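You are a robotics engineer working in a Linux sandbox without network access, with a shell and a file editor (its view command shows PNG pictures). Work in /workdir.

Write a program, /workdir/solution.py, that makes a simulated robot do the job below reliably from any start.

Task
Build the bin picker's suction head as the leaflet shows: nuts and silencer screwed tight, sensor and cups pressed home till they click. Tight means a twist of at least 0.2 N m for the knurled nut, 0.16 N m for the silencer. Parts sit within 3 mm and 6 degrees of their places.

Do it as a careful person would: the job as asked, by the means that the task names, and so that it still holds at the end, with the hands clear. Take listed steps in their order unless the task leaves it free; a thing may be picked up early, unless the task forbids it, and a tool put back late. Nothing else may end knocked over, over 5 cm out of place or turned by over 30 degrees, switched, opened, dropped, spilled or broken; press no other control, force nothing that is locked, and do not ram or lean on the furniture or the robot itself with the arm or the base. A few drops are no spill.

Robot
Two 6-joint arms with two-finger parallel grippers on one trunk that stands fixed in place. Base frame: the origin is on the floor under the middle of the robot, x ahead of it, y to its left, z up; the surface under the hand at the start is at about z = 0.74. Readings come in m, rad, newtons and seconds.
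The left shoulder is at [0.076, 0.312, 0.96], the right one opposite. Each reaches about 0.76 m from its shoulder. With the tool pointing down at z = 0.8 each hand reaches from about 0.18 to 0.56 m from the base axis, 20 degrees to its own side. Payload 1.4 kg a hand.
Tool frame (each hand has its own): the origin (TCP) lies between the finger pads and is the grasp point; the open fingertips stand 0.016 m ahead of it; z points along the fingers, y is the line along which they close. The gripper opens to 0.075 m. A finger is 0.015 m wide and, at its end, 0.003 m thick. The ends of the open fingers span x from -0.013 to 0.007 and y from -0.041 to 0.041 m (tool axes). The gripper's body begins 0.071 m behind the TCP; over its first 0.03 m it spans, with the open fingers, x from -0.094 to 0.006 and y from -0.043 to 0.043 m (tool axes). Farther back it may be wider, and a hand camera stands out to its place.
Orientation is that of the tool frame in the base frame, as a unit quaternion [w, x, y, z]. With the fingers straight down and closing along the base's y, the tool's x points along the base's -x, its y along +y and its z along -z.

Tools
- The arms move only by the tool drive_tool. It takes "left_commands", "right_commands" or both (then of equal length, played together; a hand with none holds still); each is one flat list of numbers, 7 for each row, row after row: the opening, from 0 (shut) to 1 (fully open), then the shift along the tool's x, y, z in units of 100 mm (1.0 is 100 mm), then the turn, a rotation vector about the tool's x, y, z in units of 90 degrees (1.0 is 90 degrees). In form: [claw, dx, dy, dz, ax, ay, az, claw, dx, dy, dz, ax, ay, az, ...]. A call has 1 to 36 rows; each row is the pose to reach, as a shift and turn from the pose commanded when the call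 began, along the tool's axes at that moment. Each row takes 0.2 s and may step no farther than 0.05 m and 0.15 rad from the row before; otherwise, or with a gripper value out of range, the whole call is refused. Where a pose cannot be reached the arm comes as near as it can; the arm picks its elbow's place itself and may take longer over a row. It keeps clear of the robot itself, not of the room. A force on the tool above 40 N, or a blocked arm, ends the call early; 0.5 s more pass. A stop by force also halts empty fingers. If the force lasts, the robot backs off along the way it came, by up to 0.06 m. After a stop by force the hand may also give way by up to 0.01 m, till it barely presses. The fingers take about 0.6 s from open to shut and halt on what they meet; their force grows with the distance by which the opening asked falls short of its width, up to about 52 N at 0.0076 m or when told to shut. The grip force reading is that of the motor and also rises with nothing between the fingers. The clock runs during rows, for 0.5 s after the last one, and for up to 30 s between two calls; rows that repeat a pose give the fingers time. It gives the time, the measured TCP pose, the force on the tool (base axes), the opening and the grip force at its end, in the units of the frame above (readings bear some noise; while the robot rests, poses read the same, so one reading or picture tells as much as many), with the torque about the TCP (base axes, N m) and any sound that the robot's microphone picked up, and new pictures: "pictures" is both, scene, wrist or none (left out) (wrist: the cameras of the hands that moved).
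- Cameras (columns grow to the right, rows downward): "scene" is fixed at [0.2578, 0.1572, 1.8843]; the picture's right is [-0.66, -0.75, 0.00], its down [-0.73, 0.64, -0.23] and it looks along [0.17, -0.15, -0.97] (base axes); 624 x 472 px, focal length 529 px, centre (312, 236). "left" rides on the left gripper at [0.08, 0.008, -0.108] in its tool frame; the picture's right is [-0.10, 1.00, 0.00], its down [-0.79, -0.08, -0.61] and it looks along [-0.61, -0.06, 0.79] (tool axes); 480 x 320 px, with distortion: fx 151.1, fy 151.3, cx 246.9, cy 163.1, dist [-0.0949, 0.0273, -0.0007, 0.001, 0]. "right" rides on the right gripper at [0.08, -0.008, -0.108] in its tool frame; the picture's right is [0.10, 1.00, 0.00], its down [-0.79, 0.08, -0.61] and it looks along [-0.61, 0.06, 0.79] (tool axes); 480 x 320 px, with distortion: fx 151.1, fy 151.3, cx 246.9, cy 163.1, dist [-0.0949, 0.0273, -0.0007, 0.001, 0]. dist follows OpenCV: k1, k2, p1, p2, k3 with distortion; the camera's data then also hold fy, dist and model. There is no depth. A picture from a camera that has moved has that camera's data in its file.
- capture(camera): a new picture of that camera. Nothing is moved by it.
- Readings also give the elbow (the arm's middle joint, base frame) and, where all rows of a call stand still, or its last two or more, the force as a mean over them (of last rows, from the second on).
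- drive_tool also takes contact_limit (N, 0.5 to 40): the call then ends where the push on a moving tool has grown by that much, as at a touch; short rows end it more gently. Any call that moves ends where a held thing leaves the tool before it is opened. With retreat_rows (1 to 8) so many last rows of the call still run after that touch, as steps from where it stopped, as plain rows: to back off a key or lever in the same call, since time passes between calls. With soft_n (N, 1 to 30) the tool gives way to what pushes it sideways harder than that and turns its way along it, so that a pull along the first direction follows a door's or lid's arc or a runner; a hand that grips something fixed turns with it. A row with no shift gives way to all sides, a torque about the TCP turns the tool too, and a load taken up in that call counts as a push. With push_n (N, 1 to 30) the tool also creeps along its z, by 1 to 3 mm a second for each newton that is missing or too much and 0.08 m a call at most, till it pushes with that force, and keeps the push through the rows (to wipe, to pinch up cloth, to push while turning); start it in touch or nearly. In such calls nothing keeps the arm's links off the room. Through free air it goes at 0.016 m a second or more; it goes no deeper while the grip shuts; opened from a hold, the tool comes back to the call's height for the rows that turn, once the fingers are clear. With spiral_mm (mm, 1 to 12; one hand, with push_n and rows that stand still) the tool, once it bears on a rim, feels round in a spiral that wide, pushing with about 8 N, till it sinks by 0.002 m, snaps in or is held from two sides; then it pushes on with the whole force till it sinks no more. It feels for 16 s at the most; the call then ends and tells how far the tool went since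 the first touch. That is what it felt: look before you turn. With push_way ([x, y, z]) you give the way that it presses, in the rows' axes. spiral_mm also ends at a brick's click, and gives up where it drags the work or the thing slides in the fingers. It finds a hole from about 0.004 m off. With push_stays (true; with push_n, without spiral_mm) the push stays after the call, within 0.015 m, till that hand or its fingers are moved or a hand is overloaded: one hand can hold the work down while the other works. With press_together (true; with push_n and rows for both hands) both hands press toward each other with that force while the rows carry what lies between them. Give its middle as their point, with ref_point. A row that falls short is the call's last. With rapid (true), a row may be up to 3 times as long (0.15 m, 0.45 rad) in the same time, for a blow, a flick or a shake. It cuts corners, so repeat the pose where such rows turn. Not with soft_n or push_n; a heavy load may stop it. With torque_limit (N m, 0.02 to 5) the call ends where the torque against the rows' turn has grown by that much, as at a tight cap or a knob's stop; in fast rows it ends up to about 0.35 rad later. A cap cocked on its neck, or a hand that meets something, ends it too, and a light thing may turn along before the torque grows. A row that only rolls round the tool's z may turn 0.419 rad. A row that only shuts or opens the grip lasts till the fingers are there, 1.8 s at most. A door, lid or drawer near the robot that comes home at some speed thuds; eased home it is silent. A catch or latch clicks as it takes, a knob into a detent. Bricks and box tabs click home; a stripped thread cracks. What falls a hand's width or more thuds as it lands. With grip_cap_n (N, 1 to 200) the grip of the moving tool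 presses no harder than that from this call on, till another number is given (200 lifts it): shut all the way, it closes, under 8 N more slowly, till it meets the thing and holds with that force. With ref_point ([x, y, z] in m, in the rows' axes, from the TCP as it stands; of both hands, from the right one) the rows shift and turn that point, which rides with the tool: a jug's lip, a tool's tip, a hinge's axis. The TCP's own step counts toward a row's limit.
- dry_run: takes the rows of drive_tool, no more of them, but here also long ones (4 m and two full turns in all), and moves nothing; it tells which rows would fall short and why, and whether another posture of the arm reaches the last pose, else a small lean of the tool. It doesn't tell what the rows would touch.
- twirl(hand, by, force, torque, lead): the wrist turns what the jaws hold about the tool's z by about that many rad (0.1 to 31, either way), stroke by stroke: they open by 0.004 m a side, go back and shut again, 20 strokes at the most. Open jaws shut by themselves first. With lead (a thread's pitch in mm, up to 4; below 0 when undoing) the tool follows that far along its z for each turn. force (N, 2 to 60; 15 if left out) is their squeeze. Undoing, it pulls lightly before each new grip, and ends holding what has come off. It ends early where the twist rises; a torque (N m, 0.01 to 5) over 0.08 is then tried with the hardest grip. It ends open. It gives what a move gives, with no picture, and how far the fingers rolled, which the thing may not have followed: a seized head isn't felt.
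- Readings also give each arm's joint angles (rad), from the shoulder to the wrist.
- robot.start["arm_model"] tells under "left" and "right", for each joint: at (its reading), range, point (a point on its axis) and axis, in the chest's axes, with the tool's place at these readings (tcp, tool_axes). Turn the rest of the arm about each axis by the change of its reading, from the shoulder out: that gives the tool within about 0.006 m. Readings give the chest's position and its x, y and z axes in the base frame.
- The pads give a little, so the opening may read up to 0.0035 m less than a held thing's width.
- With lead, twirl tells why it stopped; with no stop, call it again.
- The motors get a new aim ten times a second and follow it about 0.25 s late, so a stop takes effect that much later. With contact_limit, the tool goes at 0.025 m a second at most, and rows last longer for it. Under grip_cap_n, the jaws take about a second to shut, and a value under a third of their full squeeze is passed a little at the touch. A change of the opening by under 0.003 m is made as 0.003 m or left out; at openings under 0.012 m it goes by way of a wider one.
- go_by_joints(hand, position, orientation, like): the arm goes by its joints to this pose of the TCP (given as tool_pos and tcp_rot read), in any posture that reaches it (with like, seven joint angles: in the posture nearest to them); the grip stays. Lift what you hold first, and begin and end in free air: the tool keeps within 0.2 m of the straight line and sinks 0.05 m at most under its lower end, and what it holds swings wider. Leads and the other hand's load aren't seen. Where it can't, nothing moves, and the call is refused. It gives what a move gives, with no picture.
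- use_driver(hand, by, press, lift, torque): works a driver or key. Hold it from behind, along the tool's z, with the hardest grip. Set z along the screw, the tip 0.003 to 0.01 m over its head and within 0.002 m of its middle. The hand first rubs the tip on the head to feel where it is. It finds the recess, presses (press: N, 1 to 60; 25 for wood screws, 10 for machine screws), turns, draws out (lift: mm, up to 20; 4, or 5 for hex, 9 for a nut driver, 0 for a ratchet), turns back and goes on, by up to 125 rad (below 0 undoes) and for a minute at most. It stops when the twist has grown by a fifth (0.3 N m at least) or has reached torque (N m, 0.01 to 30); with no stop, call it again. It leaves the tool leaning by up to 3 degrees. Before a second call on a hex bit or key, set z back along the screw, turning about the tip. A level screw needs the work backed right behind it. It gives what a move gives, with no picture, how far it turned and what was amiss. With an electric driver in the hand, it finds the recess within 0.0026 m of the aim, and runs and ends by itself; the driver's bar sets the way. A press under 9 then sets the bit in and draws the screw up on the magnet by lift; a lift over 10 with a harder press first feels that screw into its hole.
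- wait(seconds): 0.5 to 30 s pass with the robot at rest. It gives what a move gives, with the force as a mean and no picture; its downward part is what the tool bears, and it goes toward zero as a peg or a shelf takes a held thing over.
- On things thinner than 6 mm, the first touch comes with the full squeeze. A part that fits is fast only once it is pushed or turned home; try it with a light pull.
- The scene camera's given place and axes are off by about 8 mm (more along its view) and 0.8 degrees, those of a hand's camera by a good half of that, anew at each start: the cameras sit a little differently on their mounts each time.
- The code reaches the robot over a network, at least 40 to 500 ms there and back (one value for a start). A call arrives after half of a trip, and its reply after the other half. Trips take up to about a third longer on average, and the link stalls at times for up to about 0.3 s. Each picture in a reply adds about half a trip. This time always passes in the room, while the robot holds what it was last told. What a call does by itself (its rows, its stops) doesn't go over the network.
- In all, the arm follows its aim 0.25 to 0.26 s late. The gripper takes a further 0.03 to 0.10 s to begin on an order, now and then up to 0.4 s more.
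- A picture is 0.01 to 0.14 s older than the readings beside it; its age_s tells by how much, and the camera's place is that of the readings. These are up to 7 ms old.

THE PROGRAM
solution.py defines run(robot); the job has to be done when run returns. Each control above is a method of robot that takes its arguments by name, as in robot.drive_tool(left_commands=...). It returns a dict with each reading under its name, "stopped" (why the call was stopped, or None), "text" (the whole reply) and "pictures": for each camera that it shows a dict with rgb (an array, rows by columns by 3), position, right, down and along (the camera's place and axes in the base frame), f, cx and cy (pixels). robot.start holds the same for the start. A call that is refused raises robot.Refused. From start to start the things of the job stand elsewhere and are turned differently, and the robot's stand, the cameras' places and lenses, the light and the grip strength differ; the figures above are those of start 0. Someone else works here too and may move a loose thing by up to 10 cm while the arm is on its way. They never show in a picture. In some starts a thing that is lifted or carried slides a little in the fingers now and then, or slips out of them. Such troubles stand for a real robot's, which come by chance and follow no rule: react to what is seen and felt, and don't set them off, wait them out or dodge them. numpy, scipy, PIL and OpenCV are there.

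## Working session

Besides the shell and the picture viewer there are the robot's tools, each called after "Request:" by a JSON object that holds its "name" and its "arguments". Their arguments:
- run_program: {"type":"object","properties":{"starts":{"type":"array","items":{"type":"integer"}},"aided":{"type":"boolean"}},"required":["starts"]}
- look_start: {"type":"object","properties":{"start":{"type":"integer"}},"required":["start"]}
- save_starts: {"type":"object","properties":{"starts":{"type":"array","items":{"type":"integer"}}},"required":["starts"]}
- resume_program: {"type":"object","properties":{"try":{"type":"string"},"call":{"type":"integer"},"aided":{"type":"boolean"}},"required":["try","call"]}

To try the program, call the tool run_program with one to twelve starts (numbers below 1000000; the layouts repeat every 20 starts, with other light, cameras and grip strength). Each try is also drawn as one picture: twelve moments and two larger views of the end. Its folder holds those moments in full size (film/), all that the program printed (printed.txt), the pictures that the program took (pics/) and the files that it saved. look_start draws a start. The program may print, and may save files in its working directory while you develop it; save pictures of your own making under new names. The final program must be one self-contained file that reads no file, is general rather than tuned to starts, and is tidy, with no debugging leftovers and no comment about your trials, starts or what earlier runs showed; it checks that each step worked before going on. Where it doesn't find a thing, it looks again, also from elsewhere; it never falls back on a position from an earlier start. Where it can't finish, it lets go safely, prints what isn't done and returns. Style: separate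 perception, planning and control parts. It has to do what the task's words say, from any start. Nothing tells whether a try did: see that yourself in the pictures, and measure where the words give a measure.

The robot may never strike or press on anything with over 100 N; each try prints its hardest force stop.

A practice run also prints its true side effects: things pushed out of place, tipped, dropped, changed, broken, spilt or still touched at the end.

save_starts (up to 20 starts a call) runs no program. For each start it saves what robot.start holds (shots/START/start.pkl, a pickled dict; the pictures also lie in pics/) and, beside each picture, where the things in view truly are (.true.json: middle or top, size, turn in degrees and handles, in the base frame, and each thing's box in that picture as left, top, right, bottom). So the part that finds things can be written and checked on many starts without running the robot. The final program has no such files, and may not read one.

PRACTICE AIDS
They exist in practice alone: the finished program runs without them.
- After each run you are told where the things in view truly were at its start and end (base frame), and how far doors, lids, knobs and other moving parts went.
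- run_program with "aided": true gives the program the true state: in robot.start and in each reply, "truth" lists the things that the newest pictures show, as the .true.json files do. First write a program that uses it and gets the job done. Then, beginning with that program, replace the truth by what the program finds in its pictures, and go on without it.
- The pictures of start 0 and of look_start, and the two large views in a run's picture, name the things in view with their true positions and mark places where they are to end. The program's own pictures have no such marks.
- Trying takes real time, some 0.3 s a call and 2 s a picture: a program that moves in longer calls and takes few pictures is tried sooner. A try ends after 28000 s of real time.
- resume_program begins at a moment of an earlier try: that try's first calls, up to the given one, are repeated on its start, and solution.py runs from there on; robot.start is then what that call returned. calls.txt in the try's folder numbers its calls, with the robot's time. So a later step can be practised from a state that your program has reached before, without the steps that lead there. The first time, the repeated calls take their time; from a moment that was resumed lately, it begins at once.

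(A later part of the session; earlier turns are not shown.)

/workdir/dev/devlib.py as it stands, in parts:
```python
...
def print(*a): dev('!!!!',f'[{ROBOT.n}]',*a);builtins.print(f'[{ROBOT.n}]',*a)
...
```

```bash
cd /workdir; cat src/f_control.py; cat dev/devlib.py; cat dev/x15.py; cat dev/replay.py; cat build.py
```

```text
# ======================================================================================
# Control: one hand, where it truly is, and how it moves
# ======================================================================================

class Leg:
    """A stretch of a move: to a true pose (None stays), pressing with a force, with the jaws at an opening."""

    def __init__(self, goal=None, force=None, opening=None, step=45, turn=0.14, rest=0):
        self.goal, self.force, self.opening = goal, force, opening
        self.step, self.turn, self.rest = step, turn, rest


def turning(place, lean, start, end, force=None):
    """The legs that take the pinching fingers round the vertical through the place, from one heading to another."""
    return [Leg(T, force, turn=0.149) for T in swing(place, lean, start, end)] + [Leg(rest=1)]


class Hand:
    FULL = 75.0     # the jaws' widest opening
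    SAG = 9.0       # how far the hand comes to rest below the pose that the robot holds as commanded

    def __init__(self, robot, side):
        self.robot, self.side = robot, side
        self.arm = Arm(robot.start, side)
        self.drift = self.arm.drift
        self.lag = 0.0                      # of the first joint's link behind its motor
        self.load, self.grip = None, None   # the held thing and its pose in the tool frame
        self.weight, self.held_width = 0.0, 0.0
        self.clicks = 0                     # things heard snapping home, less those heard popping off
        self.take(robot.start)
        self.aim, self.opening = self.read, self.width
        self.aim_checks = 0
        self.mount = inverse(self.read) @ picture_pose(self.picture)
        self.gain = 1.0

    def take(self, reply, way=None):
        w, x, y, z = reply[self.side + '_tcp_rot']
        self.read = pose(np.array(reply[self.side + '_tool_pos']) * 1000, Rotation.from_quat([x, y, z, w]).as_matrix())
        if way is not None:
            self.lag = self.lag_after([*way, self.read])
        self.reply, self.picture = reply, reply.get('pictures', {}).get(self.side)
        self.width = reply[self.side + '_width'] * 1000
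        self.force = np.array(reply.get(self.side + '_mean force', reply[self.side + '_wrist_force']))
        self.moment = np.array(reply[self.side + '_moment'])
        heard = str(reply.get('heard'))
        self.clicks += ('snap' in heard or 'click' in heard) - ('pop' in heard)
        self.put(twisted(self.read, self.drift.offset(self.read, self.lag)))

    def put(self, true):
        self.true = true
        if self.load:
            self.load.T = true @ self.grip

    def hold(self, thing, grip, weight):
        self.load, self.grip, self.weight, self.held_width = thing, grip, weight, self.width

    def let_go(self):
        self.load, self.weight = None, 0.0

    @property
    def emptied(self):
        return self.load is not None and self.width < 0.55 * self.held_width

    def lag_after(self, readings):
        lag = self.lag
        for step in np.diff([self.arm.azimuth(T) for T in readings]):
            lag = np.clip(lag - step, -Drift.PLAY / 2, Drift.PLAY / 2)
        return lag

    def reading_for(self, goal, way=()):
        """What the motors will read when the hand truly is at the goal."""
        wanted = twisted(goal, difference(self.read, self.true))
        for _ in range(2):
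            lag = self.lag_after([self.read, *way, wanted])
            wanted = twisted(wanted, difference(goal, twisted(wanted, self.drift.offset(wanted, lag))))
        return wanted

    def follow(self, legs, picture=False, **options):
        """Runs the legs in one go. Returns the reading that the last leg should end with."""
        aims, openings, way = [self.aim], [self.opening], [self.read]
        for leg in legs:
            wanted = way[-1] if leg.goal is None else self.reading_for(leg.goal, way[1:])
            point = carry(wanted @ self.grip, (0, 0, 0)) if self.load else carry(wanted, PINCH)
            aim = aims[-1] if leg.goal is None and leg.force is None else self.arm.aim_for(
                wanted, way[-1], UP * self.weight + (0 if leg.force is None else np.array(leg.force)), point)
            rows = between(aims[-1], aim, leg.step, leg.turn) + [aim] * leg.rest
            aims, way = aims + rows, way + [wanted]
            openings += [openings[-1] if leg.opening is None else leg.opening] * len(rows)
        for first in range(1, len(aims), 36):
            rows, last = [], min(first + 36, len(aims))
            for T, opening in zip(aims[first:last], openings[first:last]):
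                step = inverse(self.aim) @ T
                rows += [np.clip(opening / self.FULL, 0, 1), *(step[:3, 3] / 100), *(rotvec(step[:3, :3]) / (90 * DEG))]
            reply = self.robot.drive_tool(**{self.side + '_commands': [float(x) for x in rows]},
                                          pictures='wrist' if picture and last == len(aims) else 'none', **options)
            self.aim, self.opening = aims[last - 1], openings[last - 1]
            self.take(reply, way[:-1])
            short = 'out of reach' in reply['text']
            if short or reply['stopped']:
                self.aim, self.aim_checks = shifted(self.read, -UP * self.SAG * bool(reply['stopped'])), 0
                self.arm.span -= 4 * short
                raise Stopped(f"the {self.side} arm was stopped: {reply['stopped'] or 'out of reach'}")
            if self.emptied:
                raise Trouble(f'the {self.load.kind} has left the {self.side} hand')
        return way[-1]

    def travel(self, legs, picture=False):
        """Follows legs that end in free air, where the reading shows how well the aim is known."""
        wanted = self.follow(legs, picture)
        self.aim_checks += 1
        self.aim = twisted(self.aim, difference(self.read, wanted) * max(1 / (self.aim_checks + 0.3), 0.25))

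    def view(self, doubt):
        """The newest picture, with the gripper and its load as what hides things in it."""
        riders = [(gripper_solids(self.width), inverse(self.mount))]
        if self.load:
            riders.append((self.load.shapes, inverse(self.mount) @ self.grip))
        view = View(self.picture, self.true @ self.mount, doubt, self.true[:3, 3], self.gain, riders)
        view.reading = self.read, self.lag
        return view

    def seen_at(self, view):
        """Learns from one of its views whose pose has been fitted."""
        true = view.T @ inverse(self.mount)
        self.drift.learn(*view.reading, true)
        self.put(true if view.picture is self.picture else twisted(self.read, self.drift.offset(self.read, self.lag)))


# ---- dev helpers
import pickle,time,os,sys,traceback,builtins,types
np.set_printoptions(suppress=True,linewidth=220,formatter={'float':lambda x:f'{x:.1f}'},legacy='1.25')
LOG=[];LOOKS=[];SNAPS={};DEV=open('dev.txt','w',buffering=1)
def dev(*a): builtins.print(*a,file=DEV)
def print(*a): dev('!!!!',f'[{ROBOT.n}]',*a);builtins.print(f'[{ROBOT.n}]',*a)
NAMES={'filter cartridge':'filter','ejector nozzle':'nozzle','gasket':'gasket','cup plate':'plate','knurled nut':'nut','silencer':'silencer','proximity sensor':'sensor','large suction cup':'large cup','small suction cup':'small cup'}
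class Spy:
    def __init__(s,robot):
        s.r=robot;s.start=robot.start;s.Refused=robot.Refused;s.n=0;s.last=robot.start;s.truth=robot.start.get('truth');s.t0=time.time()
        s.keep('start',{},robot.start)
    job=None
    def keep(s,name,kw,r):
        LOG.append((name,kw,{k:({c:{a:b for a,b in p.items() if a!='rgb'} for c,p in v.items()} if k=='pictures' else v) for k,v in r.items()},time.time()-s.t0))
        for c,p in r.get('pictures',{}).items(): p['call']=s.n;p['cam']=c
    def __getattr__(s,name):
        f=getattr(s.r,name)
        def g(**kw):
            s.n+=1;r=f(**kw);s.last=r;s.keep(name,kw,r)
            if r.get('truth') and r.get('pictures'): s.truth=r['truth']
            return r
        return g
def true_of(robot,thing):
    ts=[t for t in (robot.truth or []) if NAMES.get(t['name'])==thing.kind]
    if not ts: return None
    c=carry(thing.T,(0,0,thing.height/2))
    try:
        M=robot.job.bench.one('manifold').T;o=np.array([50,-50,0])*(start_no()%20==16)
        Y=pose(np.array([565.5,49.5,740])+o);c=carry(Y@inverse(M),c)
    except Exception: pass
    t=min(ts,key=lambda t:norm(np.array(t['centre'])*1e3-c))
    return np.array(t['centre'])*1e3,c,t
def tell(robot,hand,tag,thing=None,goal=None):
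    s=f'[{robot.n}] {hand.side[0]} {tag} w={hand.width:.1f} F={hand.force} Mz={hand.moment[2]:.2f}'
    if goal is not None:
        d=difference(hand.true,goal);s+=f' off={d[:3]} {d[3:]/DEG}'
    if thing is not None and hand.picture is not None:
        r=true_of(robot,thing)
        if r: s+=f' TRUE={r[0].round().astype(int)} {r[2]["tilt"]}/{r[2]["yaw"]:.0f} e-t={r[1]-r[0]}'
    if robot.last.get('stopped'): s+=' STOP '+str(robot.last['stopped'])
    dev(s)
def state(self,hand):
    return dict(call=hand.picture['call'],side=hand.side,pred=hand.true,read=hand.read,lag=hand.lag,mount=hand.mount,gain=hand.gain,width=hand.width,grip=hand.grip,
             load=self.things.index(hand.load) if hand.load in self.things else None,things=[(t.kind,t.T,t.fitted) for t in self.things])
_look=Bench.look
def look(self,hand,loose=None):
    pred=hand.true;rec=state(self,hand);rec['loose']={self.things.index(t):d for t,d in (loose or {}).items()};LOOKS.append(rec)
    r=_look(self,hand,loose);rec['true']=hand.true;rec['after']=[t.T for t in self.things]
    fx=max((q for t,q in r.items() if t.kind in FIXTURES),default=-1)
    tell(hand.robot,hand,getattr(hand,'who','')+f' q={fx:.2f} sur={difference(hand.true,pred)[:3]} '+' '.join(f'{t.kind}:{r.get(t,-1):.2f}' for t in loose or {}),hand.load or next(iter(loose or {}),None),getattr(hand,'goal',None))
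    return r
Bench.look=look
def save(): pickle.dump((LOG,LOOKS),open('log.pkl','wb'));pickle.dump(SNAPS,open('snaps.pkl','wb'))
_follow=Hand.follow
def follow(self,legs,picture=False,**o):
    try: return _follow(self,legs,picture,**o)
    finally:
        self.goal=next((l.goal for l in legs[::-1] if l.goal is not None),None);self.who=sys._getframe(1).f_code.co_name
        if self.who=='travel': self.who=sys._getframe(2).f_code.co_name
        if not picture or self.reply['stopped'] or self.emptied: tell(self.robot,self,self.who,None,self.goal)
        snd=[l for l in self.reply['text'].splitlines() if not l.startswith(('left_','right_','chest','time_s','right joints','left joints','stops so far'))]
        if snd: dev('      TEXT',snd)
Hand.follow=follow
_m=types.ModuleType('core');sys.modules['core']=_m
for _n,_c in list(globals().items()):
    if isinstance(_c,type) and _c.__module__==__name__: _c.__module__='core';setattr(_m,_n,_c)
Hand.__getstate__=lambda h:{k:v for k,v in h.__dict__.items() if k not in('robot','reply','picture')}
Job.__getstate__=lambda h:{k:v for k,v in h.__dict__.items() if k not in('robot',)}
Bench.__getstate__=lambda h:dict(h.__dict__,last_view=None)
_names={id(v):k for k,v in MODELS.items()}
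Thing.__getstate__=lambda t:dict(t.__dict__,shapes=_names.get(id(t.shapes),t.shapes))
def _ss(t,d): t.__dict__.update(d);t.shapes=MODELS[d['shapes']] if isinstance(d['shapes'],str) else d['shapes']
Thing.__setstate__=_ss
def mark(name):
    dev(f'######## {name} call {ROBOT.n} t={ROBOT.last["time_s"]:.0f} cpu={time.process_time():.0f} real={time.time()-ROBOT.t0:.0f}');SNAPS[ROBOT.n]=pickle.dumps(ROBOT.job)
def restore(robot,run,call):
    job=pickle.loads(pickle.load(open(f'/workdir/runs/{run}/snaps.pkl','rb'))[call]);robot.n=call;LOG[0][1]['n0']=call
    for p in robot.start.get('pictures',{}).values(): p['call']=call
    for h in job.hands: h.robot=robot;h.reply=robot.start;h.picture=robot.start.get('pictures',{}).get(h.side)
    job.robot=robot;robot.job=job
    return job
def start_no(): return int(os.getcwd().split('start')[-1].split('_')[0])
_init=Job.__init__
RESUME=None
def init(self,robot):
    if RESUME: self.__dict__.update(restore(robot,*RESUME).__dict__)
    else: _init(self,robot)
    robot.job=self
Job.__init__=init
_run=run
def run(robot):
    global ROBOT
    ROBOT=robot=Spy(robot)
    try: globals().get('exp',_run)(robot)
    except Exception: traceback.print_exc(file=sys.stdout);traceback.print_exc(file=DEV)
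    finally: mark('end');save()
_lwl=Job.look_with_load
def lwl(self,hand):
    g=hand.grip;q=_lwl(self,hand);d=difference(hand.true@hand.grip,hand.true@g)
    r=true_of(hand.robot,hand.load);LOOKS[-1]['grip2']=hand.grip
    dev(f'      load q={q:.2f} moved={d[:3]} {d[3:]/DEG} foot={hand.load.place} rv={rotvec(hand.load.T[:3,:3])/DEG}',f'e-t={r[1]-r[0]}' if r else '')
    return q
Job.look_with_load=lwl
def _wrap(name,before):
    f=getattr(Job,name)
    def g(self,*a,**k): before(self,*a,**k);return f(self,*a,**k)
    setattr(Job,name,g)
def desc(w): return f"{w.hand.side[0]} c={w.cost:.1f} ln={np.degrees(np.arccos(-w.grasp[2,2])):.0f} h={yaw_of(w.grasp)/DEG:.0f}>{'' if w.headings is None else np.degrees(w.headings).round().astype(int).tolist()}"
_wrap('fit_part',lambda s,*a:mark(f'fit {a}'))
_wrap('recover',lambda s,*a:mark(f'recover {a}'))
_wrap('pick',lambda s,w,t:dev(f'---- pick {t.kind} {t.place} {desc(w)}'))
_survey=Job.survey
def survey(self):
    _survey(self);dev('SURVEY',self.bench.one('manifold').place,f"{yaw_of(self.bench.one('manifold').T)/DEG:.1f}",*[f'{t.kind}{(r[1]-r[0])[:2]}' for t in self.bench.things for r in [true_of(ROBOT,t)] if r])
Job.survey=survey
_build=Job.build
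def build(self):
    try: _build(self)
    except Trouble: raise
    except Exception: traceback.print_exc(file=sys.stdout);traceback.print_exc(file=DEV);raise
Job.build=build
RESUME=('024_start8',168)
def exp(robot):
    job=Job(robot);kind,y=job.to_do[0];thing=job.choose(kind,y);part=PARTS[kind];seat=job.on_manifold(y,part.seat)
    part.squeeze,part.pinch=200,13
    way=job.best_way(thing,seat,True);hand=way.hand;job.pick(way,thing);rest=thing.T;h=yaw_of(hand.true);o=[]
    e=lambda:(lambda r:(r[0].round(1),r[1]-r[0],r[2]['tilt']))(true_of(robot,thing))
    builtins.print(e(),hand.width,robot.last['right_finger_force'])
    for k in range(5):
        job.move(hand,job.holding_at(hand,shifted(job.on_manifold(y,part.mouth),UP*20) if k%2==0 else shifted(rest,UP*30),way.heading if k%2==0 else h));job.bench.look(hand)
        builtins.print(robot.last['time_s'],e(),hand.width,robot.last['right_finger_force'])
import sys,glob,pickle,cv2,numpy as np,types
sys.path.insert(0,'/workdir/dev')
from core import *
np.set_printoptions(suppress=True,linewidth=220,formatter={"float":lambda x:f"{x:.1f}"},legacy="1.25")
class Run:
    def __init__(s,d):
        s.d=d if d.startswith('/') else '/workdir/runs/'+d
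        s.LOG,s.LOOKS=pickle.load(open(s.d+'/log.pkl','rb'))[:2]
        s.n0=s.LOG[0][1].get('n0',0);s.files={}
        for cam in('left','right','scene'):
            fs=sorted(glob.glob(f'{s.d}/pics/*_{cam}.png'),key=lambda f:int(f.split('/')[-1].split('_')[0]))
            cs=[i+s.n0 for i,l in enumerate(s.LOG) if cam in l[2].get('pictures',{})]
            for c,f in zip(cs[::-1],fs[::-1]): s.files[c,cam]=f
    def reply(s,call): return s.LOG[call-s.n0][2]
    def picture(s,call,cam):
        return dict(s.reply(call)['pictures'][cam],rgb=cv2.imread(s.files[call,cam])[...,::-1].copy())
    def rec(s,call): return [r for r in s.LOOKS if r['call']==call][-1]
    def scene(s,r,key='true'):
        b=Bench();b.things=[Thing(k,T) for k,T,h in r['things']]
        for i,(t,(k,T,h)) in enumerate(zip(b.things,r['things'])):
            t.fitted=h
            if key=='true': t.T=r['after'][i]
        h=Hand.__new__(Hand);h.side=r['side'];h.picture=s.picture(r['call'],r['side'])
        h.mount,h.gain,h.width,h.grip,h.read,h.lag=[r[k] for k in('mount','gain','width','grip','read','lag')]
        h.grip=r.get('grip2',h.grip) if key=='true' else h.grip
        h.load=None if r['load'] is None else b.things[r['load']]
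        h.drift=types.SimpleNamespace(looks=[0,0,0],learn=lambda*a:None);h.put(r.get(key,r['pred']))
        return b,h,{b.things[i]:d for i,d in r['loose'].items()}
def overlay(view,things,scale=3,box=None,others=()):
    im=np.clip(view.image,0,255).astype(np.uint8)[...,::-1]
    im=cv2.resize(im,None,fx=scale,fy=scale,interpolation=cv2.INTER_CUBIC)
    e=Edges(view,things,others);o,sh=e.seek(1.5)
    for p,a,b in zip(e.pixels,o,sh):
        cv2.circle(im,tuple(np.round((p+0.5)*scale*16-8).astype(int)),16,(0,255,0) if b>5 and abs(a)<0.8 else(255,0,255),-1,cv2.LINE_AA,4)
    if 'dist' in view.picture: im=im[::-1,::-1]
    if box: im=im[box[1]*scale:box[3]*scale,box[0]*scale:box[2]*scale]
    return np.ascontiguousarray(im)
def grid(ims,cols,out='/workdir/v/c.png'):
    ims=list(ims)
    while len(ims)%cols: ims.append(ims[0]*0)
    cv2.imwrite(out,np.vstack([np.hstack(ims[i:i+cols]) for i in range(0,len(ims),cols)]))
def show(run,calls,cols=2,scale=2,box=None,draw=True):
    ims=[]
    for c in calls:
        b,h,l=run.scene(run.rec(c));v=h.view((0,)*6)
        if h.load: v.riders=v.riders[:1]
        im=overlay(v,b.things if draw else [],scale,box);cv2.putText(im,str(c),(3,14),0,0.5,(0,255,255),1);ims.append(im)
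    grid(ims,cols)
if __name__=='__main__':
    show(Run(sys.argv[1]),[abs(int(a)) for a in sys.argv[5:]],int(sys.argv[2]),int(sys.argv[3]),eval(sys.argv[4]),not sys.argv[5].startswith('-'))
import sys,glob,os
os.chdir('/workdir')
parts=[open(f).read() for f in sorted(glob.glob('src/[a-z]_*.py'))]
core=''.join(parts).rstrip('\n')+'\n'
open('dev/core.py','w').write(core)
tail=''.join('\n\n'+open(f'dev/{t}.py').read() for t in sys.argv[1:])
open('solution.py','w').write(core+tail)
compile(core+tail,'solution.py','exec');print(len(core.splitlines()),'lines',sys.argv[1:])
```

```bash
cd /workdir; grep -n "####\|!!!!" runs/033_start113/dev.txt | cut -c1-200 | sed -n 1,30p; awk '/call 152 /,/\[175\]/' runs/033_start113/dev.txt | cut -c1-260 | head -70
```

```text
3:######## fit ('nozzle', 160) call 7 t=19 cpu=22 real=120
20:######## fit ('filter', 60) call 18 t=74 cpu=25 real=183
36:######## fit ('filter', 20) call 27 t=101 cpu=28 real=223
49:######## fit ('filter', -20) call 35 t=128 cpu=30 real=263
61:######## fit ('filter', -60) call 42 t=152 cpu=32 real=298
75:######## fit ('gasket', 0) call 50 t=179 cpu=35 real=337
95:######## fit ('plate', 0) call 62 t=207 cpu=37 real=380
116:######## fit ('nut', 104) call 74 t=240 cpu=40 real=426
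199:######## fit ('nut', -104) call 152 t=504 cpu=48 real=715
207:!!!! [157] Trying again, as the right arm was stopped: stopped in row 9 (right hand): the held thing left the tool; the commanded pose is now the measured one.
208:######## recover (None,) call 157 t=524 cpu=52 real=738
211:######## fit ('nut', -104) call 159 t=533 cpu=53 real=750
584:!!!! [527] Trying again, as the nut does not get tight.
585:######## recover (None,) call 527 t=1281 cpu=67 real=1595
586:######## fit ('nut', -104) call 528 t=1284 cpu=67 real=1597
950:!!!! [890] Trying again, as the nut does not get tight.
951:######## recover (None,) call 890 t=2013 cpu=81 real=2353
952:######## fit ('nut', -104) call 891 t=2016 cpu=81 real=2357
1316:!!!! [1253] Trying again, as the nut does not get tight.
1317:######## recover (None,) call 1253 t=2739 cpu=91 real=3171
1318:######## fit ('nut', -104) call 1254 t=2742 cpu=91 real=3173
1683:!!!! [1617] Trying again, as the nut does not get tight.
1684:######## recover (None,) call 1617 t=3465 cpu=101 real=4267
1685:######## fit ('nut', -104) call 1618 t=3468 cpu=101 real=4273
1688:!!!! [1619] Stopped, as the nut is not where it was.
1690:!!!! [1620] Not done: nut at -104 mm along the manifold, silencer at 160 mm along the manifold, sensor at -160 mm along the manifold, small cup at -20 mm along the manifold, small cup at 20 mm al
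1691:######## end call 1620 t=3476 cpu=102 real=4286
######## fit ('nut', -104) call 152 t=504 cpu=48 real=715
---- pick nut [451.6 97.8 740.0] r c=4.8 ln=42 h=45>[76, -24]
[153] l move w=35.7 F=[1.0 0.5 0.3] Mz=0.02 off=[2.9 1.6 0.7] [0.0 -0.3 0.2]
[154] r move q=0.86 sur=[-3.4 -0.7 -1.5] nut:0.72 w=40.7 F=[2.7 3.2 -1.0] Mz=-0.07 off=[-3.5 0.1 -3.5] [-0.3 -0.2 0.6] TRUE=[452  97 748] 0/-59 e-t=[-0.7 -0.5 -1.0]
[155] r settle q=0.82 sur=[0.7 -0.8 0.3] nut:0.69 w=40.7 F=[-1.2 -1.1 1.1] Mz=-0.02 off=[-0.0 -0.6 -0.7] [-0.4 0.1 -0.3] TRUE=[452  97 748] 0/-59 e-t=[-0.5 -0.6 -0.4]
[156] r pick q=0.84 sur=[-0.1 -0.7 0.3] nut:0.60 w=25.6 F=[-0.0 0.1 0.9] Mz=0.04 TRUE=[453  96 748] 0/-59 e-t=[-1.3 0.2 -0.5]
[157] r move w=0.0 F=[0.3 0.5 0.2] Mz=0.01 off=[-114.2 147.3 -3.1] [0.2 -0.3 19.1] STOP stopped in row 9 (right hand): the held thing left the tool; the commanded pose is now the measured one
      TEXT ['stopped in row 9 (right hand): the held thing left the tool; the commanded pose is now the measured one']
!!!! [157] Trying again, as the right arm was stopped: stopped in row 9 (right hand): the held thing left the tool; the commanded pose is now the measured one.
######## recover (None,) call 157 t=524 cpu=52 real=738
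[158] r move w=0.0 F=[-1.4 0.0 0.2] Mz=-0.02 off=[-1.8 1.4 9.7] [0.0 -0.2 -0.0]
[159] l move q=0.95 sur=[2.4 -2.4 0.5]  w=74.7 F=[1.0 0.1 1.5] Mz=-0.03 off=[4.2 -2.1 -1.6] [0.1 -0.3 -0.1]
######## fit ('nut', -104) call 159 t=533 cpu=53 real=750
---- pick nut [475.2 70.6 740.0] r c=4.8 ln=42 h=42>[76, -24]
[160] l move w=74.7 F=[-2.1 -1.3 -0.7] Mz=0.03 off=[0.3 1.3 2.6] [0.0 -0.2 0.4]
[161] r move q=0.85 sur=[-0.4 0.6 0.0] nut:0.54 w=41.2 F=[0.1 0.3 -0.3] Mz=0.03 off=[-1.0 -0.7 0.7] [-0.3 0.6 -0.1] TRUE=[477  68 748] 180/131 e-t=[-1.3 -0.1 -0.6]
[162] r settle q=1.00 sur=[0.3 -0.1 -0.0] nut:0.44 w=41.2 F=[-0.5 -0.1 0.9] Mz=-0.01 off=[-0.5 -1.7 -1.8] [-0.2 0.7 0.2] TRUE=[477  68 748] 180/131 e-t=[-1.0 -0.4 -0.8]
[163] r pick q=0.91 sur=[0.9 -0.6 -0.2] nut:0.30 w=26.3 F=[-1.2 -1.1 0.5] Mz=-0.02 TRUE=[477  68 748] 180/131 e-t=[-1.0 -0.4 -0.4]
[164] r move q=0.88 sur=[0.0 -1.0 -0.2]  w=26.3 F=[0.5 1.3 -0.1] Mz=0.05 off=[-1.0 -1.0 -0.6] [-0.1 -0.4 0.0] TRUE=[566 -55 861] 180/116 e-t=[-1.4 -0.5 0.1]
      load q=0.44 moved=[0.0 -0.0 -3.7] [-0.0 0.0 0.0] foot=[567.4 -52.3 849.7] rv=[-0.1 -0.5 -16.1] e-t=[-1.4 -0.6 -3.6]
[165] r settle q=0.84 sur=[-0.5 1.2 0.5]  w=26.3 F=[-8.5 -3.5 0.3] Mz=-0.01 off=[-0.3 0.2 -0.8] [-0.1 0.4 -0.0] TRUE=[566 -54 851] 179/116 e-t=[-0.9 -0.3 -4.2]
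      load q=0.44 moved=[0.0 -0.0 -0.0] [-0.0 0.0 0.0] foot=[567.8 -51.0 839.1] rv=[-0.2 0.4 -16.1] e-t=[-0.9 -0.3 -4.2]
[166] r enter q=0.82 sur=[-0.1 0.3 0.0]  w=26.3 F=[-0.2 0.7 0.8] Mz=0.02 off=[-1.3 -0.6 -5.1] [-0.1 0.6 -0.1] TRUE=[565 -55 838] 179/116 e-t=[-1.0 -0.1 -3.5]
      load q=0.47 moved=[-0.0 0.0 0.1] [-0.0 0.0 -0.0] foot=[566.8 -51.8 826.9] rv=[-0.2 0.6 -16.2] e-t=[-1.0 -0.1 -3.4]
[167] r start_thread q=0.95 sur=[0.4 -1.2 -0.0]  w=26.4 F=[-1.6 -1.3 0.9] Mz=0.01 off=[-2.1 0.4 -6.0] [0.2 0.8 0.4] TRUE=[566 -54 832] 179/66 e-t=[-1.6 -0.5 -3.5]
[168] r go_back q=0.98 sur=[1.2 1.3 0.3] nut:0.26 w=39.4 F=[-6.5 -1.3 -0.1] Mz=-0.03 off=[2.0 1.3 2.5] [0.1 0.7 -0.1] TRUE=[565 -54 832] 180/66 e-t=[0.5 -0.5 -3.5]
[169] r screw_down w=26.1 F=[3.5 0.7 0.7] Mz=0.01 off=[0.5 0.7 -0.9] [0.4 -0.5 -0.1]
[170] r screw_down w=26.1 F=[5.6 2.1 0.8] Mz=0.04 off=[0.9 0.8 -0.6] [0.3 -0.4 -0.2]
[171] r screw_down w=26.1 F=[3.2 1.0 2.0] Mz=0.04 off=[1.8 1.4 -0.9] [0.2 -0.2 0.3]
[172] r screw_down w=26.1 F=[-2.8 -2.2 1.1] Mz=0.00 off=[1.1 0.7 -0.8] [0.2 -0.1 -0.1]
[173] r screw_down w=26.1 F=[-5.2 -3.2 1.5] Mz=0.04 off=[1.2 0.8 -0.7] [-0.1 0.1 0.1]
[174] r screw_down w=26.0 F=[-5.9 -4.1 1.5] Mz=0.03 off=[1.2 0.4 -0.8] [-0.1 -0.1 0.1]
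[175] r screw_down w=26.0 F=[-3.1 -3.4 1.2] Mz=0.06 off=[1.0 0.7 -0.8] [0.1 0.0 0.0]
```

```bash
cd /workdir; grep -n "####\|!!!!" runs/033_start116/dev.txt | cut -c1-200 | sed -n 1,30p; awk '/^\[8[0-9]\]/,/\[112\]/' runs/033_start116/dev.txt | cut -c1-260 | head -80
```

```text
3:######## fit ('nozzle', 160) call 7 t=19 cpu=20 real=79
29:######## fit ('filter', 60) call 25 t=91 cpu=28 real=189
44:######## fit ('filter', 20) call 34 t=121 cpu=31 real=234
60:######## fit ('filter', -20) call 43 t=147 cpu=33 real=274
74:######## fit ('filter', -60) call 51 t=172 cpu=36 real=317
92:######## fit ('gasket', 0) call 61 t=200 cpu=39 real=368
111:######## fit ('plate', 0) call 72 t=226 cpu=40 real=410
136:######## fit ('nut', 104) call 87 t=262 cpu=43 real=462
145:!!!! [93] Trying again, as the left arm was stopped: stopped in row 7 (left hand): the held thing left the tool; the commanded pose is now the measured one.
146:######## recover (None,) call 93 t=276 cpu=45 real=481
148:######## fit ('nut', 104) call 94 t=279 cpu=46 real=486
257:######## fit ('nut', -104) call 195 t=576 cpu=53 real=844
590:!!!! [521] Trying again, as the nut does not get tight.
591:######## recover (None,) call 521 t=1216 cpu=63 real=1604
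592:######## fit ('nut', -104) call 522 t=1218 cpu=63 real=1607
911:!!!! [839] Trying again, as the nut does not get tight.
912:######## recover (None,) call 839 t=1834 cpu=71 real=2253
913:######## fit ('nut', -104) call 840 t=1836 cpu=71 real=2256
1232:!!!! [1157] Trying again, as the nut does not get tight.
1233:######## recover (None,) call 1157 t=2450 cpu=78 real=3018
1234:######## fit ('nut', -104) call 1158 t=2453 cpu=78 real=3022
1237:!!!! [1159] Trying again, as the nut is not where it was.
1238:######## recover (array([617.0, -106.2, 824.0]),) call 1159 t=2456 cpu=79 real=3026
1257:!!!! [1177] Trying again, as the nut cannot be found.
1258:######## recover (None,) call 1177 t=2527 cpu=103 real=3095
1282:!!!! [1200] Stopped, as the nut cannot be found.
1284:!!!! [1201] Not done: nut at -104 mm along the manifold, silencer at 160 mm along the manifold, sensor at -160 mm along the manifold, small cup at -20 mm along the manifold, small cup at 20 mm al
1285:######## end call 1201 t=2617 cpu=124 real=3170
[80] l settle q=0.89 sur=[0.4 0.5 -0.3]  w=48.0 F=[-1.4 0.7 -1.9] Mz=0.00 off=[-1.5 2.6 -4.4] [0.4 0.8 -0.0] TRUE=[615   2 850] 2/-90 e-t=[-1.4 0.3 0.5]
      load q=0.59 moved=[-0.3 -0.1 -0.0] [0.0 0.2 0.1] foot=[615.1 0.6 835.5] rv=[0.5 1.0 -0.1] e-t=[-1.6 0.2 0.5]
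[81] l settle q=0.90 sur=[0.5 0.6 -1.1]  w=48.0 F=[8.2 -5.7 -5.0] Mz=-0.02 off=[-1.2 2.4 -4.2] [0.5 1.0 0.2] TRUE=[615   2 850] 2/-90 e-t=[-1.1 0.2 0.7]
      load q=0.61 moved=[-0.0 -0.0 0.0] [0.0 0.1 -0.0] foot=[615.6 0.6 835.7] rv=[0.5 1.1 -0.1] e-t=[-1.1 0.1 0.7]
[82] l settle q=0.90 sur=[-0.1 -0.4 0.6]  w=48.0 F=[3.3 -1.5 -3.4] Mz=0.04 off=[-0.5 1.4 -1.8] [0.1 0.5 0.0] TRUE=[616   1 853] 1/-90 e-t=[-1.2 -0.0 0.1]
      load q=0.62 moved=[0.0 -0.0 0.0] [-0.0 -0.1 0.1] foot=[616.7 -0.7 838.1] rv=[0.1 0.3 -0.1] e-t=[-1.2 -0.0 0.1]
[83] l settle q=0.91 sur=[-0.2 -0.2 -0.1]  w=48.0 F=[4.2 -3.5 -3.4] Mz=0.00 off=[-0.7 1.2 -1.8] [0.1 0.3 0.1] TRUE=[616   1 853] 1/-90 e-t=[-1.3 -0.3 0.2]
      load q=0.63 moved=[-0.1 -0.0 -0.0] [-0.0 0.1 -0.0] foot=[616.6 -1.0 838.2] rv=[0.1 0.3 -0.2] e-t=[-1.3 -0.3 0.2]
[84] l enter q=0.90 sur=[0.6 0.4 0.5]  w=48.0 F=[-1.4 0.7 -2.2] Mz=0.11 off=[-1.1 1.3 -5.8] [-0.0 0.8 0.2] TRUE=[615   1 841] 1/-90 e-t=[-0.9 -0.2 0.1]
      load q=0.75 moved=[0.5 0.0 -0.0] [-0.0 -0.1 -0.3] foot=[616.3 -0.9 826.1] rv=[-0.0 0.7 -0.3] e-t=[-0.5 -0.2 0.1]
[85] l enter q=0.88 sur=[0.6 -0.4 0.1]  w=48.0 F=[2.0 -0.3 -1.9] Mz=0.04 off=[-1.0 0.8 -6.4] [0.1 0.5 0.1] TRUE=[615   1 832] 1/-90 e-t=[-0.7 -0.7 0.6]
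      load q=0.73 moved=[-0.4 -0.1 0.1] [0.0 0.2 -0.0] foot=[615.7 -1.4 817.6] rv=[0.1 0.7 -0.2] e-t=[-1.1 -0.7 0.6]
[86] l settle q=0.89 sur=[-0.2 0.2 -0.2]  w=48.0 F=[1.0 -0.2 -2.6] Mz=-0.02 off=[0.0 -0.0 0.4] [0.1 0.3 0.1] TRUE=[616   0 823] 0/-90 e-t=[-0.6 -0.5 0.4]
      load q=0.71 moved=[0.5 0.0 -0.1] [-0.0 0.2 -0.0] foot=[617.8 -2.2 808.3] rv=[0.0 0.5 -0.2] e-t=[-0.1 -0.5 0.3]
[87] l release q=0.93 sur=[0.1 -0.5 1.1] plate:0.73 w=62.0 F=[-4.9 2.0 -1.7] Mz=0.03 off=[1.7 -1.5 6.0] [-0.6 -0.9 0.1] TRUE=[616  -1 823] 0/-90 e-t=[-0.3 0.3 0.2]
######## fit ('nut', 104) call 87 t=262 cpu=43 real=462
---- pick nut [479.6 106.8 740.0] l c=5.6 ln=42 h=-25>[20, -60]
[88] l move q=0.96 sur=[-0.5 -0.5 1.6] nut:0.83 w=41.0 F=[-5.7 2.3 1.2] Mz=-0.02 off=[1.1 -3.6 -0.4] [-0.5 -0.5 0.0] TRUE=[477 108 748] 0/-96 e-t=[-0.2 -0.6 -0.6]
[89] l settle q=0.96 sur=[0.1 0.6 0.3] nut:0.66 w=41.0 F=[0.8 0.0 0.4] Mz=0.07 off=[2.7 0.0 -0.7] [-0.2 0.1 0.3] TRUE=[477 108 748] 0/-96 e-t=[-0.2 -0.7 -0.7]
[90] l settle q=0.96 sur=[1.4 1.8 -0.8] nut:0.62 w=41.0 F=[5.8 -1.2 -4.6] Mz=-0.08 off=[3.9 0.8 0.8] [-0.5 -0.5 -0.2] TRUE=[477 108 748] 0/-96 e-t=[0.1 -0.1 -0.7]
[91] l settle q=0.92 sur=[1.3 0.5 -0.5] nut:0.58 w=41.0 F=[-0.7 0.7 -1.7] Mz=-0.03 off=[1.5 0.0 -1.2] [0.1 -0.1 -0.2] TRUE=[477 108 748] 0/-96 e-t=[0.4 0.6 -1.0]
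[92] l pick q=0.96 sur=[0.6 0.5 -0.4] nut:0.61 w=25.6 F=[1.9 -0.3 -0.1] Mz=-0.02 TRUE=[477 106 748] 0/-97 e-t=[0.4 2.7 -0.8]
[93] l move w=0.0 F=[0.2 -0.5 0.3] Mz=-0.02 off=[-136.1 7.0 1.1] [-0.4 -1.0 -5.2] STOP stopped in row 7 (left hand): the held thing left the tool; the commanded pose is now the measured one
      TEXT ['stopped in row 7 (left hand): the held thing left the tool; the commanded pose is now the measured one']
!!!! [93] Trying again, as the left arm was stopped: stopped in row 7 (left hand): the held thing left the tool; the commanded pose is now the measured one.
######## recover (None,) call 93 t=276 cpu=45 real=481
[94] l move q=0.98 sur=[2.3 -1.4 2.9]  w=75.0 F=[-1.2 0.5 -0.6] Mz=-0.02 off=[1.2 -1.6 11.7] [0.2 1.3 0.1]
######## fit ('nut', 104) call 94 t=279 cpu=46 real=486
---- pick nut [498.7 56.1 740.0] l c=5.7 ln=42 h=-29>[20, -60]
[95] l move q=0.94 sur=[-0.3 0.4 -0.5] nut:0.79 w=41.0 F=[1.1 0.0 0.5] Mz=-0.03 off=[-2.6 0.8 -1.4] [0.3 -0.1 0.3] TRUE=[497  57 748] 0/-103 e-t=[-0.7 0.4 -0.7]
[96] l settle q=0.91 sur=[0.5 -1.1 0.7] nut:0.74 w=41.0 F=[-2.1 -0.1 0.8] Mz=0.01 off=[2.7 -1.1 2.2] [0.2 -0.0 0.4] TRUE=[497  57 748] 0/-103 e-t=[-0.7 0.4 -0.6]
[97] l settle q=0.87 sur=[0.2 0.4 -0.1] nut:0.66 w=41.0 F=[1.7 -1.6 -1.1] Mz=0.01 off=[-1.3 0.9 -1.4] [0.4 0.4 -0.1] TRUE=[497  57 748] 0/-103 e-t=[-0.7 0.2 -0.5]
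[98] l pick q=0.88 sur=[-0.4 0.0 0.2] nut:0.60 w=25.6 F=[1.9 -1.2 -0.4] Mz=-0.02 TRUE=[497  57 748] 0/-103 e-t=[-0.7 0.2 -0.6]
[99] l move q=0.76 sur=[-0.4 -1.1 -0.6]  w=25.6 F=[0.4 -0.7 -0.5] Mz=0.02 off=[1.0 -1.9 2.0] [0.3 -0.2 -0.1] TRUE=[617 101 864] 0/-94 e-t=[-0.5 0.6 -0.4]
      load q=0.55 moved=[-0.0 -0.1 0.4] [0.0 0.0 -0.0] foot=[618.9 99.9 856.3] rv=[0.3 -0.2 9.5] e-t=[-0.5 0.6 -0.0]
[100] l settle q=0.67 sur=[0.1 0.9 0.1]  w=25.6 F=[-0.6 -0.2 -1.2] Mz=0.01 off=[-0.7 1.2 -1.2] [-0.2 0.3 -0.1] TRUE=[615 104 846] 1/-94 e-t=[-0.3 0.7 0.4]
      load q=0.62 moved=[-0.0 -0.0 -0.0] [0.0 0.0 -0.0] foot=[617.1 102.9 838.8] rv=[-0.1 0.4 9.5] e-t=[-0.3 0.6 0.4]
[101] l settle q=0.71 sur=[-0.2 0.9 -0.1]  w=25.6 F=[-0.7 0.4 -0.7] Mz=-0.03 off=[0.9 1.2 0.8] [-0.1 -0.2 0.0] TRUE=[617 104 848] 0/-94 e-t=[-0.6 0.6 0.5]
      load q=0.64 moved=[-0.0 -0.0 -0.0] [0.0 0.0 0.0] foot=[618.9 102.9 840.8] rv=[-0.1 -0.1 9.6] e-t=[-0.6 0.6 0.4]
[102] l settle q=0.70 sur=[-0.0 -0.2 -0.3]  w=25.6 F=[-1.6 0.4 -1.2] Mz=0.03 off=[0.3 1.1 0.1] [0.1 0.1 0.0] TRUE=[617 104 848] 0/-94 e-t=[-1.3 0.6 -0.3]
      load q=0.63 moved=[-0.0 -0.0 0.0] [0.0 0.0 0.0] foot=[618.1 102.8 840.1] rv=[0.1 0.1 9.6] e-t=[-1.3 0.6 -0.3]
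[103] l settle q=0.69 sur=[0.0 -0.0 -0.0]  w=25.6 F=[0.2 0.8 0.1] Mz=0.02 off=[0.2 0.5 0.2] [0.1 0.1 -0.0] TRUE=[616 104 848] 0/-94 e-t=[-0.3 0.0 -0.2]
      load q=0.63 moved=[-0.0 -0.0 0.0] [0.0 0.0 -0.0] foot=[618.1 102.3 840.2] rv=[0.2 0.1 9.6] e-t=[-0.3 -0.0 -0.2]
[104] l enter q=0.71 sur=[0.5 -0.0 1.2]  w=25.6 F=[-1.7 -0.1 2.7] Mz=0.00 off=[-0.3 0.5 -0.2] [0.2 0.0 -0.0] TRUE=[616 104 839] 0/-94 e-t=[-0.8 0.0 0.4]
      load q=0.63 moved=[0.0 0.0 0.1] [0.0 0.0 -0.0] foot=[617.6 102.4 831.8] rv=[0.2 0.0 9.6] e-t=[-0.8 0.1 0.5]
[105] l start_thread q=0.48 sur=[1.2 1.2 1.1]  w=25.6 F=[-7.5 1.0 2.5] Mz=0.10 off=[-0.4 2.9 0.2] [0.8 1.1 1.1] TRUE=[616 104 839] 0/-133 e-t=[0.1 0.4 0.5]
[106] l go_back q=0.95 sur=[1.2 0.7 0.4] nut:0.57 w=38.8 F=[-6.0 3.9 -0.2] Mz=-0.01 off=[1.6 0.8 1.7] [-0.5 -0.3 0.3] TRUE=[616 104 839] 0/-133 e-t=[-0.5 -0.5 0.8]
[107] l screw_down w=26.4 F=[-3.3 0.3 1.6] Mz=0.03 off=[2.4 -2.0 1.1] [-0.8 -0.2 0.4]
[108] l go_back w=39.2 F=[-5.7 3.8 -0.3] Mz=0.00 off=[0.0 -0.0 1.9] [-0.0 -0.3 -0.2]
[109] l screw_down w=26.4 F=[-5.1 0.3 1.6] Mz=0.04 off=[1.7 -0.5 0.8] [-0.3 -0.2 0.5]
[110] l go_back w=39.2 F=[-7.1 4.2 -0.4] Mz=-0.03 off=[0.0 -0.1 1.7] [-0.1 -0.4 0.0]
[111] l screw_down w=26.0 F=[-5.9 0.4 1.4] Mz=0.10 off=[1.8 -0.5 -1.4] [-0.5 -0.2 0.8]
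[112] l go_back w=39.2 F=[-6.6 4.1 0.0] Mz=0.00 off=[-0.2 0.0 1.9] [-0.0 -0.4 -0.2]
```

```bash
cd /workdir; awk '/^\[19[3-9]\]/,/\[207\]/' runs/033_start116/dev.txt | cut -c1-260 | head -50; ls runs/033_start116; python3 - <<'E'
import pickle
L=pickle.load(open('/workdir/runs/033_start116/log.pkl','rb'))[0]
for i,l in enumerate(L[:200]):
    t=l[2].get('truth')
    if t and l[2].get('pictures'):
        n=[(x['name'][:3],[round(c*1000) for c in x['centre']],x['tilt']) for x in t if 'nut' in x['name']]
        if i<8 or 85<i<100 or i>190: print(i,n)
E
```

```text
[193] l tighten w=25.6 F=[0.9 -1.5 -1.4] Mz=0.37 off=[2.8 0.9 1.1] [-0.7 -0.5 1.7]
[194] l tighten w=25.6 F=[3.7 -3.1 -0.2] Mz=0.34 off=[3.0 0.8 1.1] [-0.6 -0.3 2.2]
[195] l release q=0.76 sur=[-0.9 -0.6 -0.1] nut:0.62 w=35.6 F=[-10.1 3.4 -1.1] Mz=0.03 off=[0.6 -1.6 3.1] [-0.1 -0.2 -0.1] TRUE=[616 104 832] 0/-118 e-t=[-0.5 -0.5 -0.5]
######## fit ('nut', -104) call 195 t=576 cpu=53 real=844
---- pick nut [445.9 45.4 740.0] r c=5.6 ln=42 h=42>[59, -21]
[196] l move w=35.6 F=[-1.5 -1.5 0.0] Mz=-0.03 off=[1.8 0.3 -1.0] [-0.0 -0.3 0.1]
[197] r move q=0.85 sur=[-0.4 -1.4 -0.6] nut:0.65 w=40.8 F=[1.2 2.3 0.8] Mz=-0.03 off=[-0.6 -3.8 -2.7] [-0.7 1.1 0.2] TRUE=[445  46 748] 180/49 e-t=[-2.2 -0.5 -1.6]
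[198] r settle q=0.90 sur=[-1.0 -1.6 -0.1] nut:0.67 w=40.8 F=[-0.3 0.2 0.5] Mz=0.01 off=[-1.1 -3.4 -2.2] [-0.3 0.6 0.1] TRUE=[445  46 748] 180/49 e-t=[-2.4 -0.6 -1.7]
[199] r settle q=0.90 sur=[-0.4 0.2 -0.7] nut:0.60 w=40.8 F=[0.5 -0.4 -0.5] Mz=-0.02 off=[0.6 -0.7 -0.8] [0.1 -0.3 -0.0] TRUE=[445  46 748] 180/49 e-t=[-2.5 -0.7 -1.8]
[200] r pick q=0.87 sur=[0.2 0.4 -0.7] nut:0.42 w=26.0 F=[-0.2 -0.5 -0.2] Mz=-0.02 TRUE=[445  46 748] 180/50 e-t=[-2.7 -0.7 -1.3]
[201] r move q=0.89 sur=[-0.9 0.4 0.4]  w=26.0 F=[-0.5 -0.7 0.6] Mz=-0.05 off=[-1.8 0.1 -1.7] [-0.2 -0.0 0.3] TRUE=[ 616 -103  862] 179/28 e-t=[-2.4 -1.4 -2.0]
      load q=0.49 moved=[-0.0 -0.0 -0.9] [-0.0 0.0 0.0] foot=[615.2 -106.1 851.4] rv=[-0.2 -0.0 -22.2] e-t=[-2.4 -1.4 -2.9]
[202] r settle q=0.92 sur=[0.2 -0.0 -0.0]  w=26.0 F=[-0.5 0.6 0.5] Mz=0.02 off=[-0.8 -0.7 -1.6] [-0.1 0.1 -0.2] TRUE=[ 617 -104  849] 179/27 e-t=[-2.4 -1.3 -2.9]
      load q=0.47 moved=[-0.0 -0.0 -0.0] [-0.0 0.0 0.0] foot=[616.1 -107.0 838.4] rv=[-0.2 0.1 -22.7] e-t=[-2.3 -1.3 -3.0]
[203] r settle q=0.92 sur=[0.2 -0.2 -0.5]  w=26.0 F=[-2.2 -0.2 -1.4] Mz=-0.02 off=[1.1 0.0 2.1] [0.0 -0.2 -0.1] TRUE=[ 619 -103  852] 179/27 e-t=[-2.3 -1.5 -2.3]
      load q=0.42 moved=[-0.0 -0.0 -0.2] [-0.0 0.0 0.0] foot=[618.2 -106.2 841.9] rv=[0.0 -0.2 -22.6] e-t=[-2.3 -1.5 -2.5]
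[204] r settle q=0.92 sur=[-0.1 -0.1 -0.1]  w=26.0 F=[1.5 0.6 0.2] Mz=-0.03 off=[0.8 -0.1 0.6] [0.0 -0.1 -0.1] TRUE=[ 619 -103  851] 179/27 e-t=[-2.6 -1.6 -2.7]
      load q=0.44 moved=[-0.0 -0.0 -0.2] [0.0 -0.0 0.0] foot=[617.9 -106.4 840.4] rv=[0.0 -0.1 -22.6] e-t=[-2.6 -1.6 -2.9]
[205] r enter q=0.95 sur=[0.3 -0.1 0.5]  w=26.0 F=[-4.8 -2.2 -0.2] Mz=0.03 off=[-2.2 -0.8 -8.6] [-0.2 0.6 0.0] TRUE=[ 615 -104  834] 178/28 e-t=[-1.8 -1.4 -3.1]
      load q=0.35 moved=[0.0 -0.0 -0.4] [0.0 -0.0 0.0] foot=[614.6 -107.1 822.9] rv=[-0.3 0.5 -22.5] e-t=[-1.8 -1.4 -3.5]
[206] r start_thread q=1.00 sur=[0.1 -0.1 0.4]  w=26.2 F=[-1.4 -0.6 2.0] Mz=0.04 off=[-0.3 0.3 -1.7] [-0.2 0.0 0.2] TRUE=[ 616 -104  832] 179/-12 e-t=[-2.0 0.2 -3.1]
[207] r go_back q=0.78 sur=[-0.0 1.1 0.2] nut:0.33 w=39.2 F=[-1.2 -0.0 -0.1] Mz=-0.02 off=[0.7 0.8 2.6] [0.1 -0.4 -0.6] TRUE=[ 616 -104  832] 180/-12 e-t=[-0.5 -0.5 -3.1]
calls.txt
dev.txt
film
film.png
log.pkl
pics
printed.txt
snaps.pkl
solution.py
0 [('knu', [477, 108, 748], 0), ('knu', [497, 57, 748], 0)]
1 [('knu', [477, 108, 748], 0), ('knu', [497, 57, 748], 0)]
2 [('knu', [477, 108, 748], 0), ('knu', [497, 57, 748], 0)]
3 [('knu', [477, 108, 748], 0), ('knu', [497, 57, 748], 0)]
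4 [('knu', [477, 108, 748], 0), ('knu', [497, 57, 748], 0)]
6 [('knu', [477, 108, 748], 0), ('knu', [497, 57, 748], 0)]
7 [('knu', [477, 108, 748], 0), ('knu', [497, 57, 748], 0)]
86 [('knu', [477, 108, 748], 0), ('knu', [497, 57, 748], 0)]
87 [('knu', [477, 108, 748], 0), ('knu', [497, 57, 748], 0)]
88 [('knu', [477, 108, 748], 0), ('knu', [497, 57, 748], 0)]
89 [('knu', [477, 108, 748], 0), ('knu', [497, 57, 748], 0)]
90 [('knu', [477, 108, 748], 0), ('knu', [497, 57, 748], 0)]
91 [('knu', [477, 108, 748], 0), ('knu', [497, 57, 748], 0)]
92 [('knu', [477, 106, 748], 0), ('knu', [497, 57, 748], 0)]
93 [('knu', [445, 46, 748], 180), ('knu', [497, 57, 748], 0)]
94 [('knu', [445, 46, 748], 180), ('knu', [497, 57, 748], 0)]
95 [('knu', [445, 46, 748], 180), ('knu', [497, 57, 748], 0)]
96 [('knu', [445, 46, 748], 180), ('knu', [497, 57, 748], 0)]
97 [('knu', [445, 46, 748], 180), ('knu', [497, 57, 748], 0)]
98 [('knu', [445, 46, 748], 180), ('knu', [497, 57, 748], 0)]
99 [('knu', [445, 46, 748], 180), ('knu', [617, 101, 864], 0)]
195 [('knu', [445, 46, 748], 180), ('knu', [616, 104, 832], 0)]
197 [('knu', [445, 46, 748], 180), ('knu', [616, 104, 832], 0)]
198 [('knu', [445, 46, 748], 180), ('knu', [616, 104, 832], 0)]
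199 [('knu', [445, 46, 748], 180), ('knu', [616, 104, 832], 0)]
```

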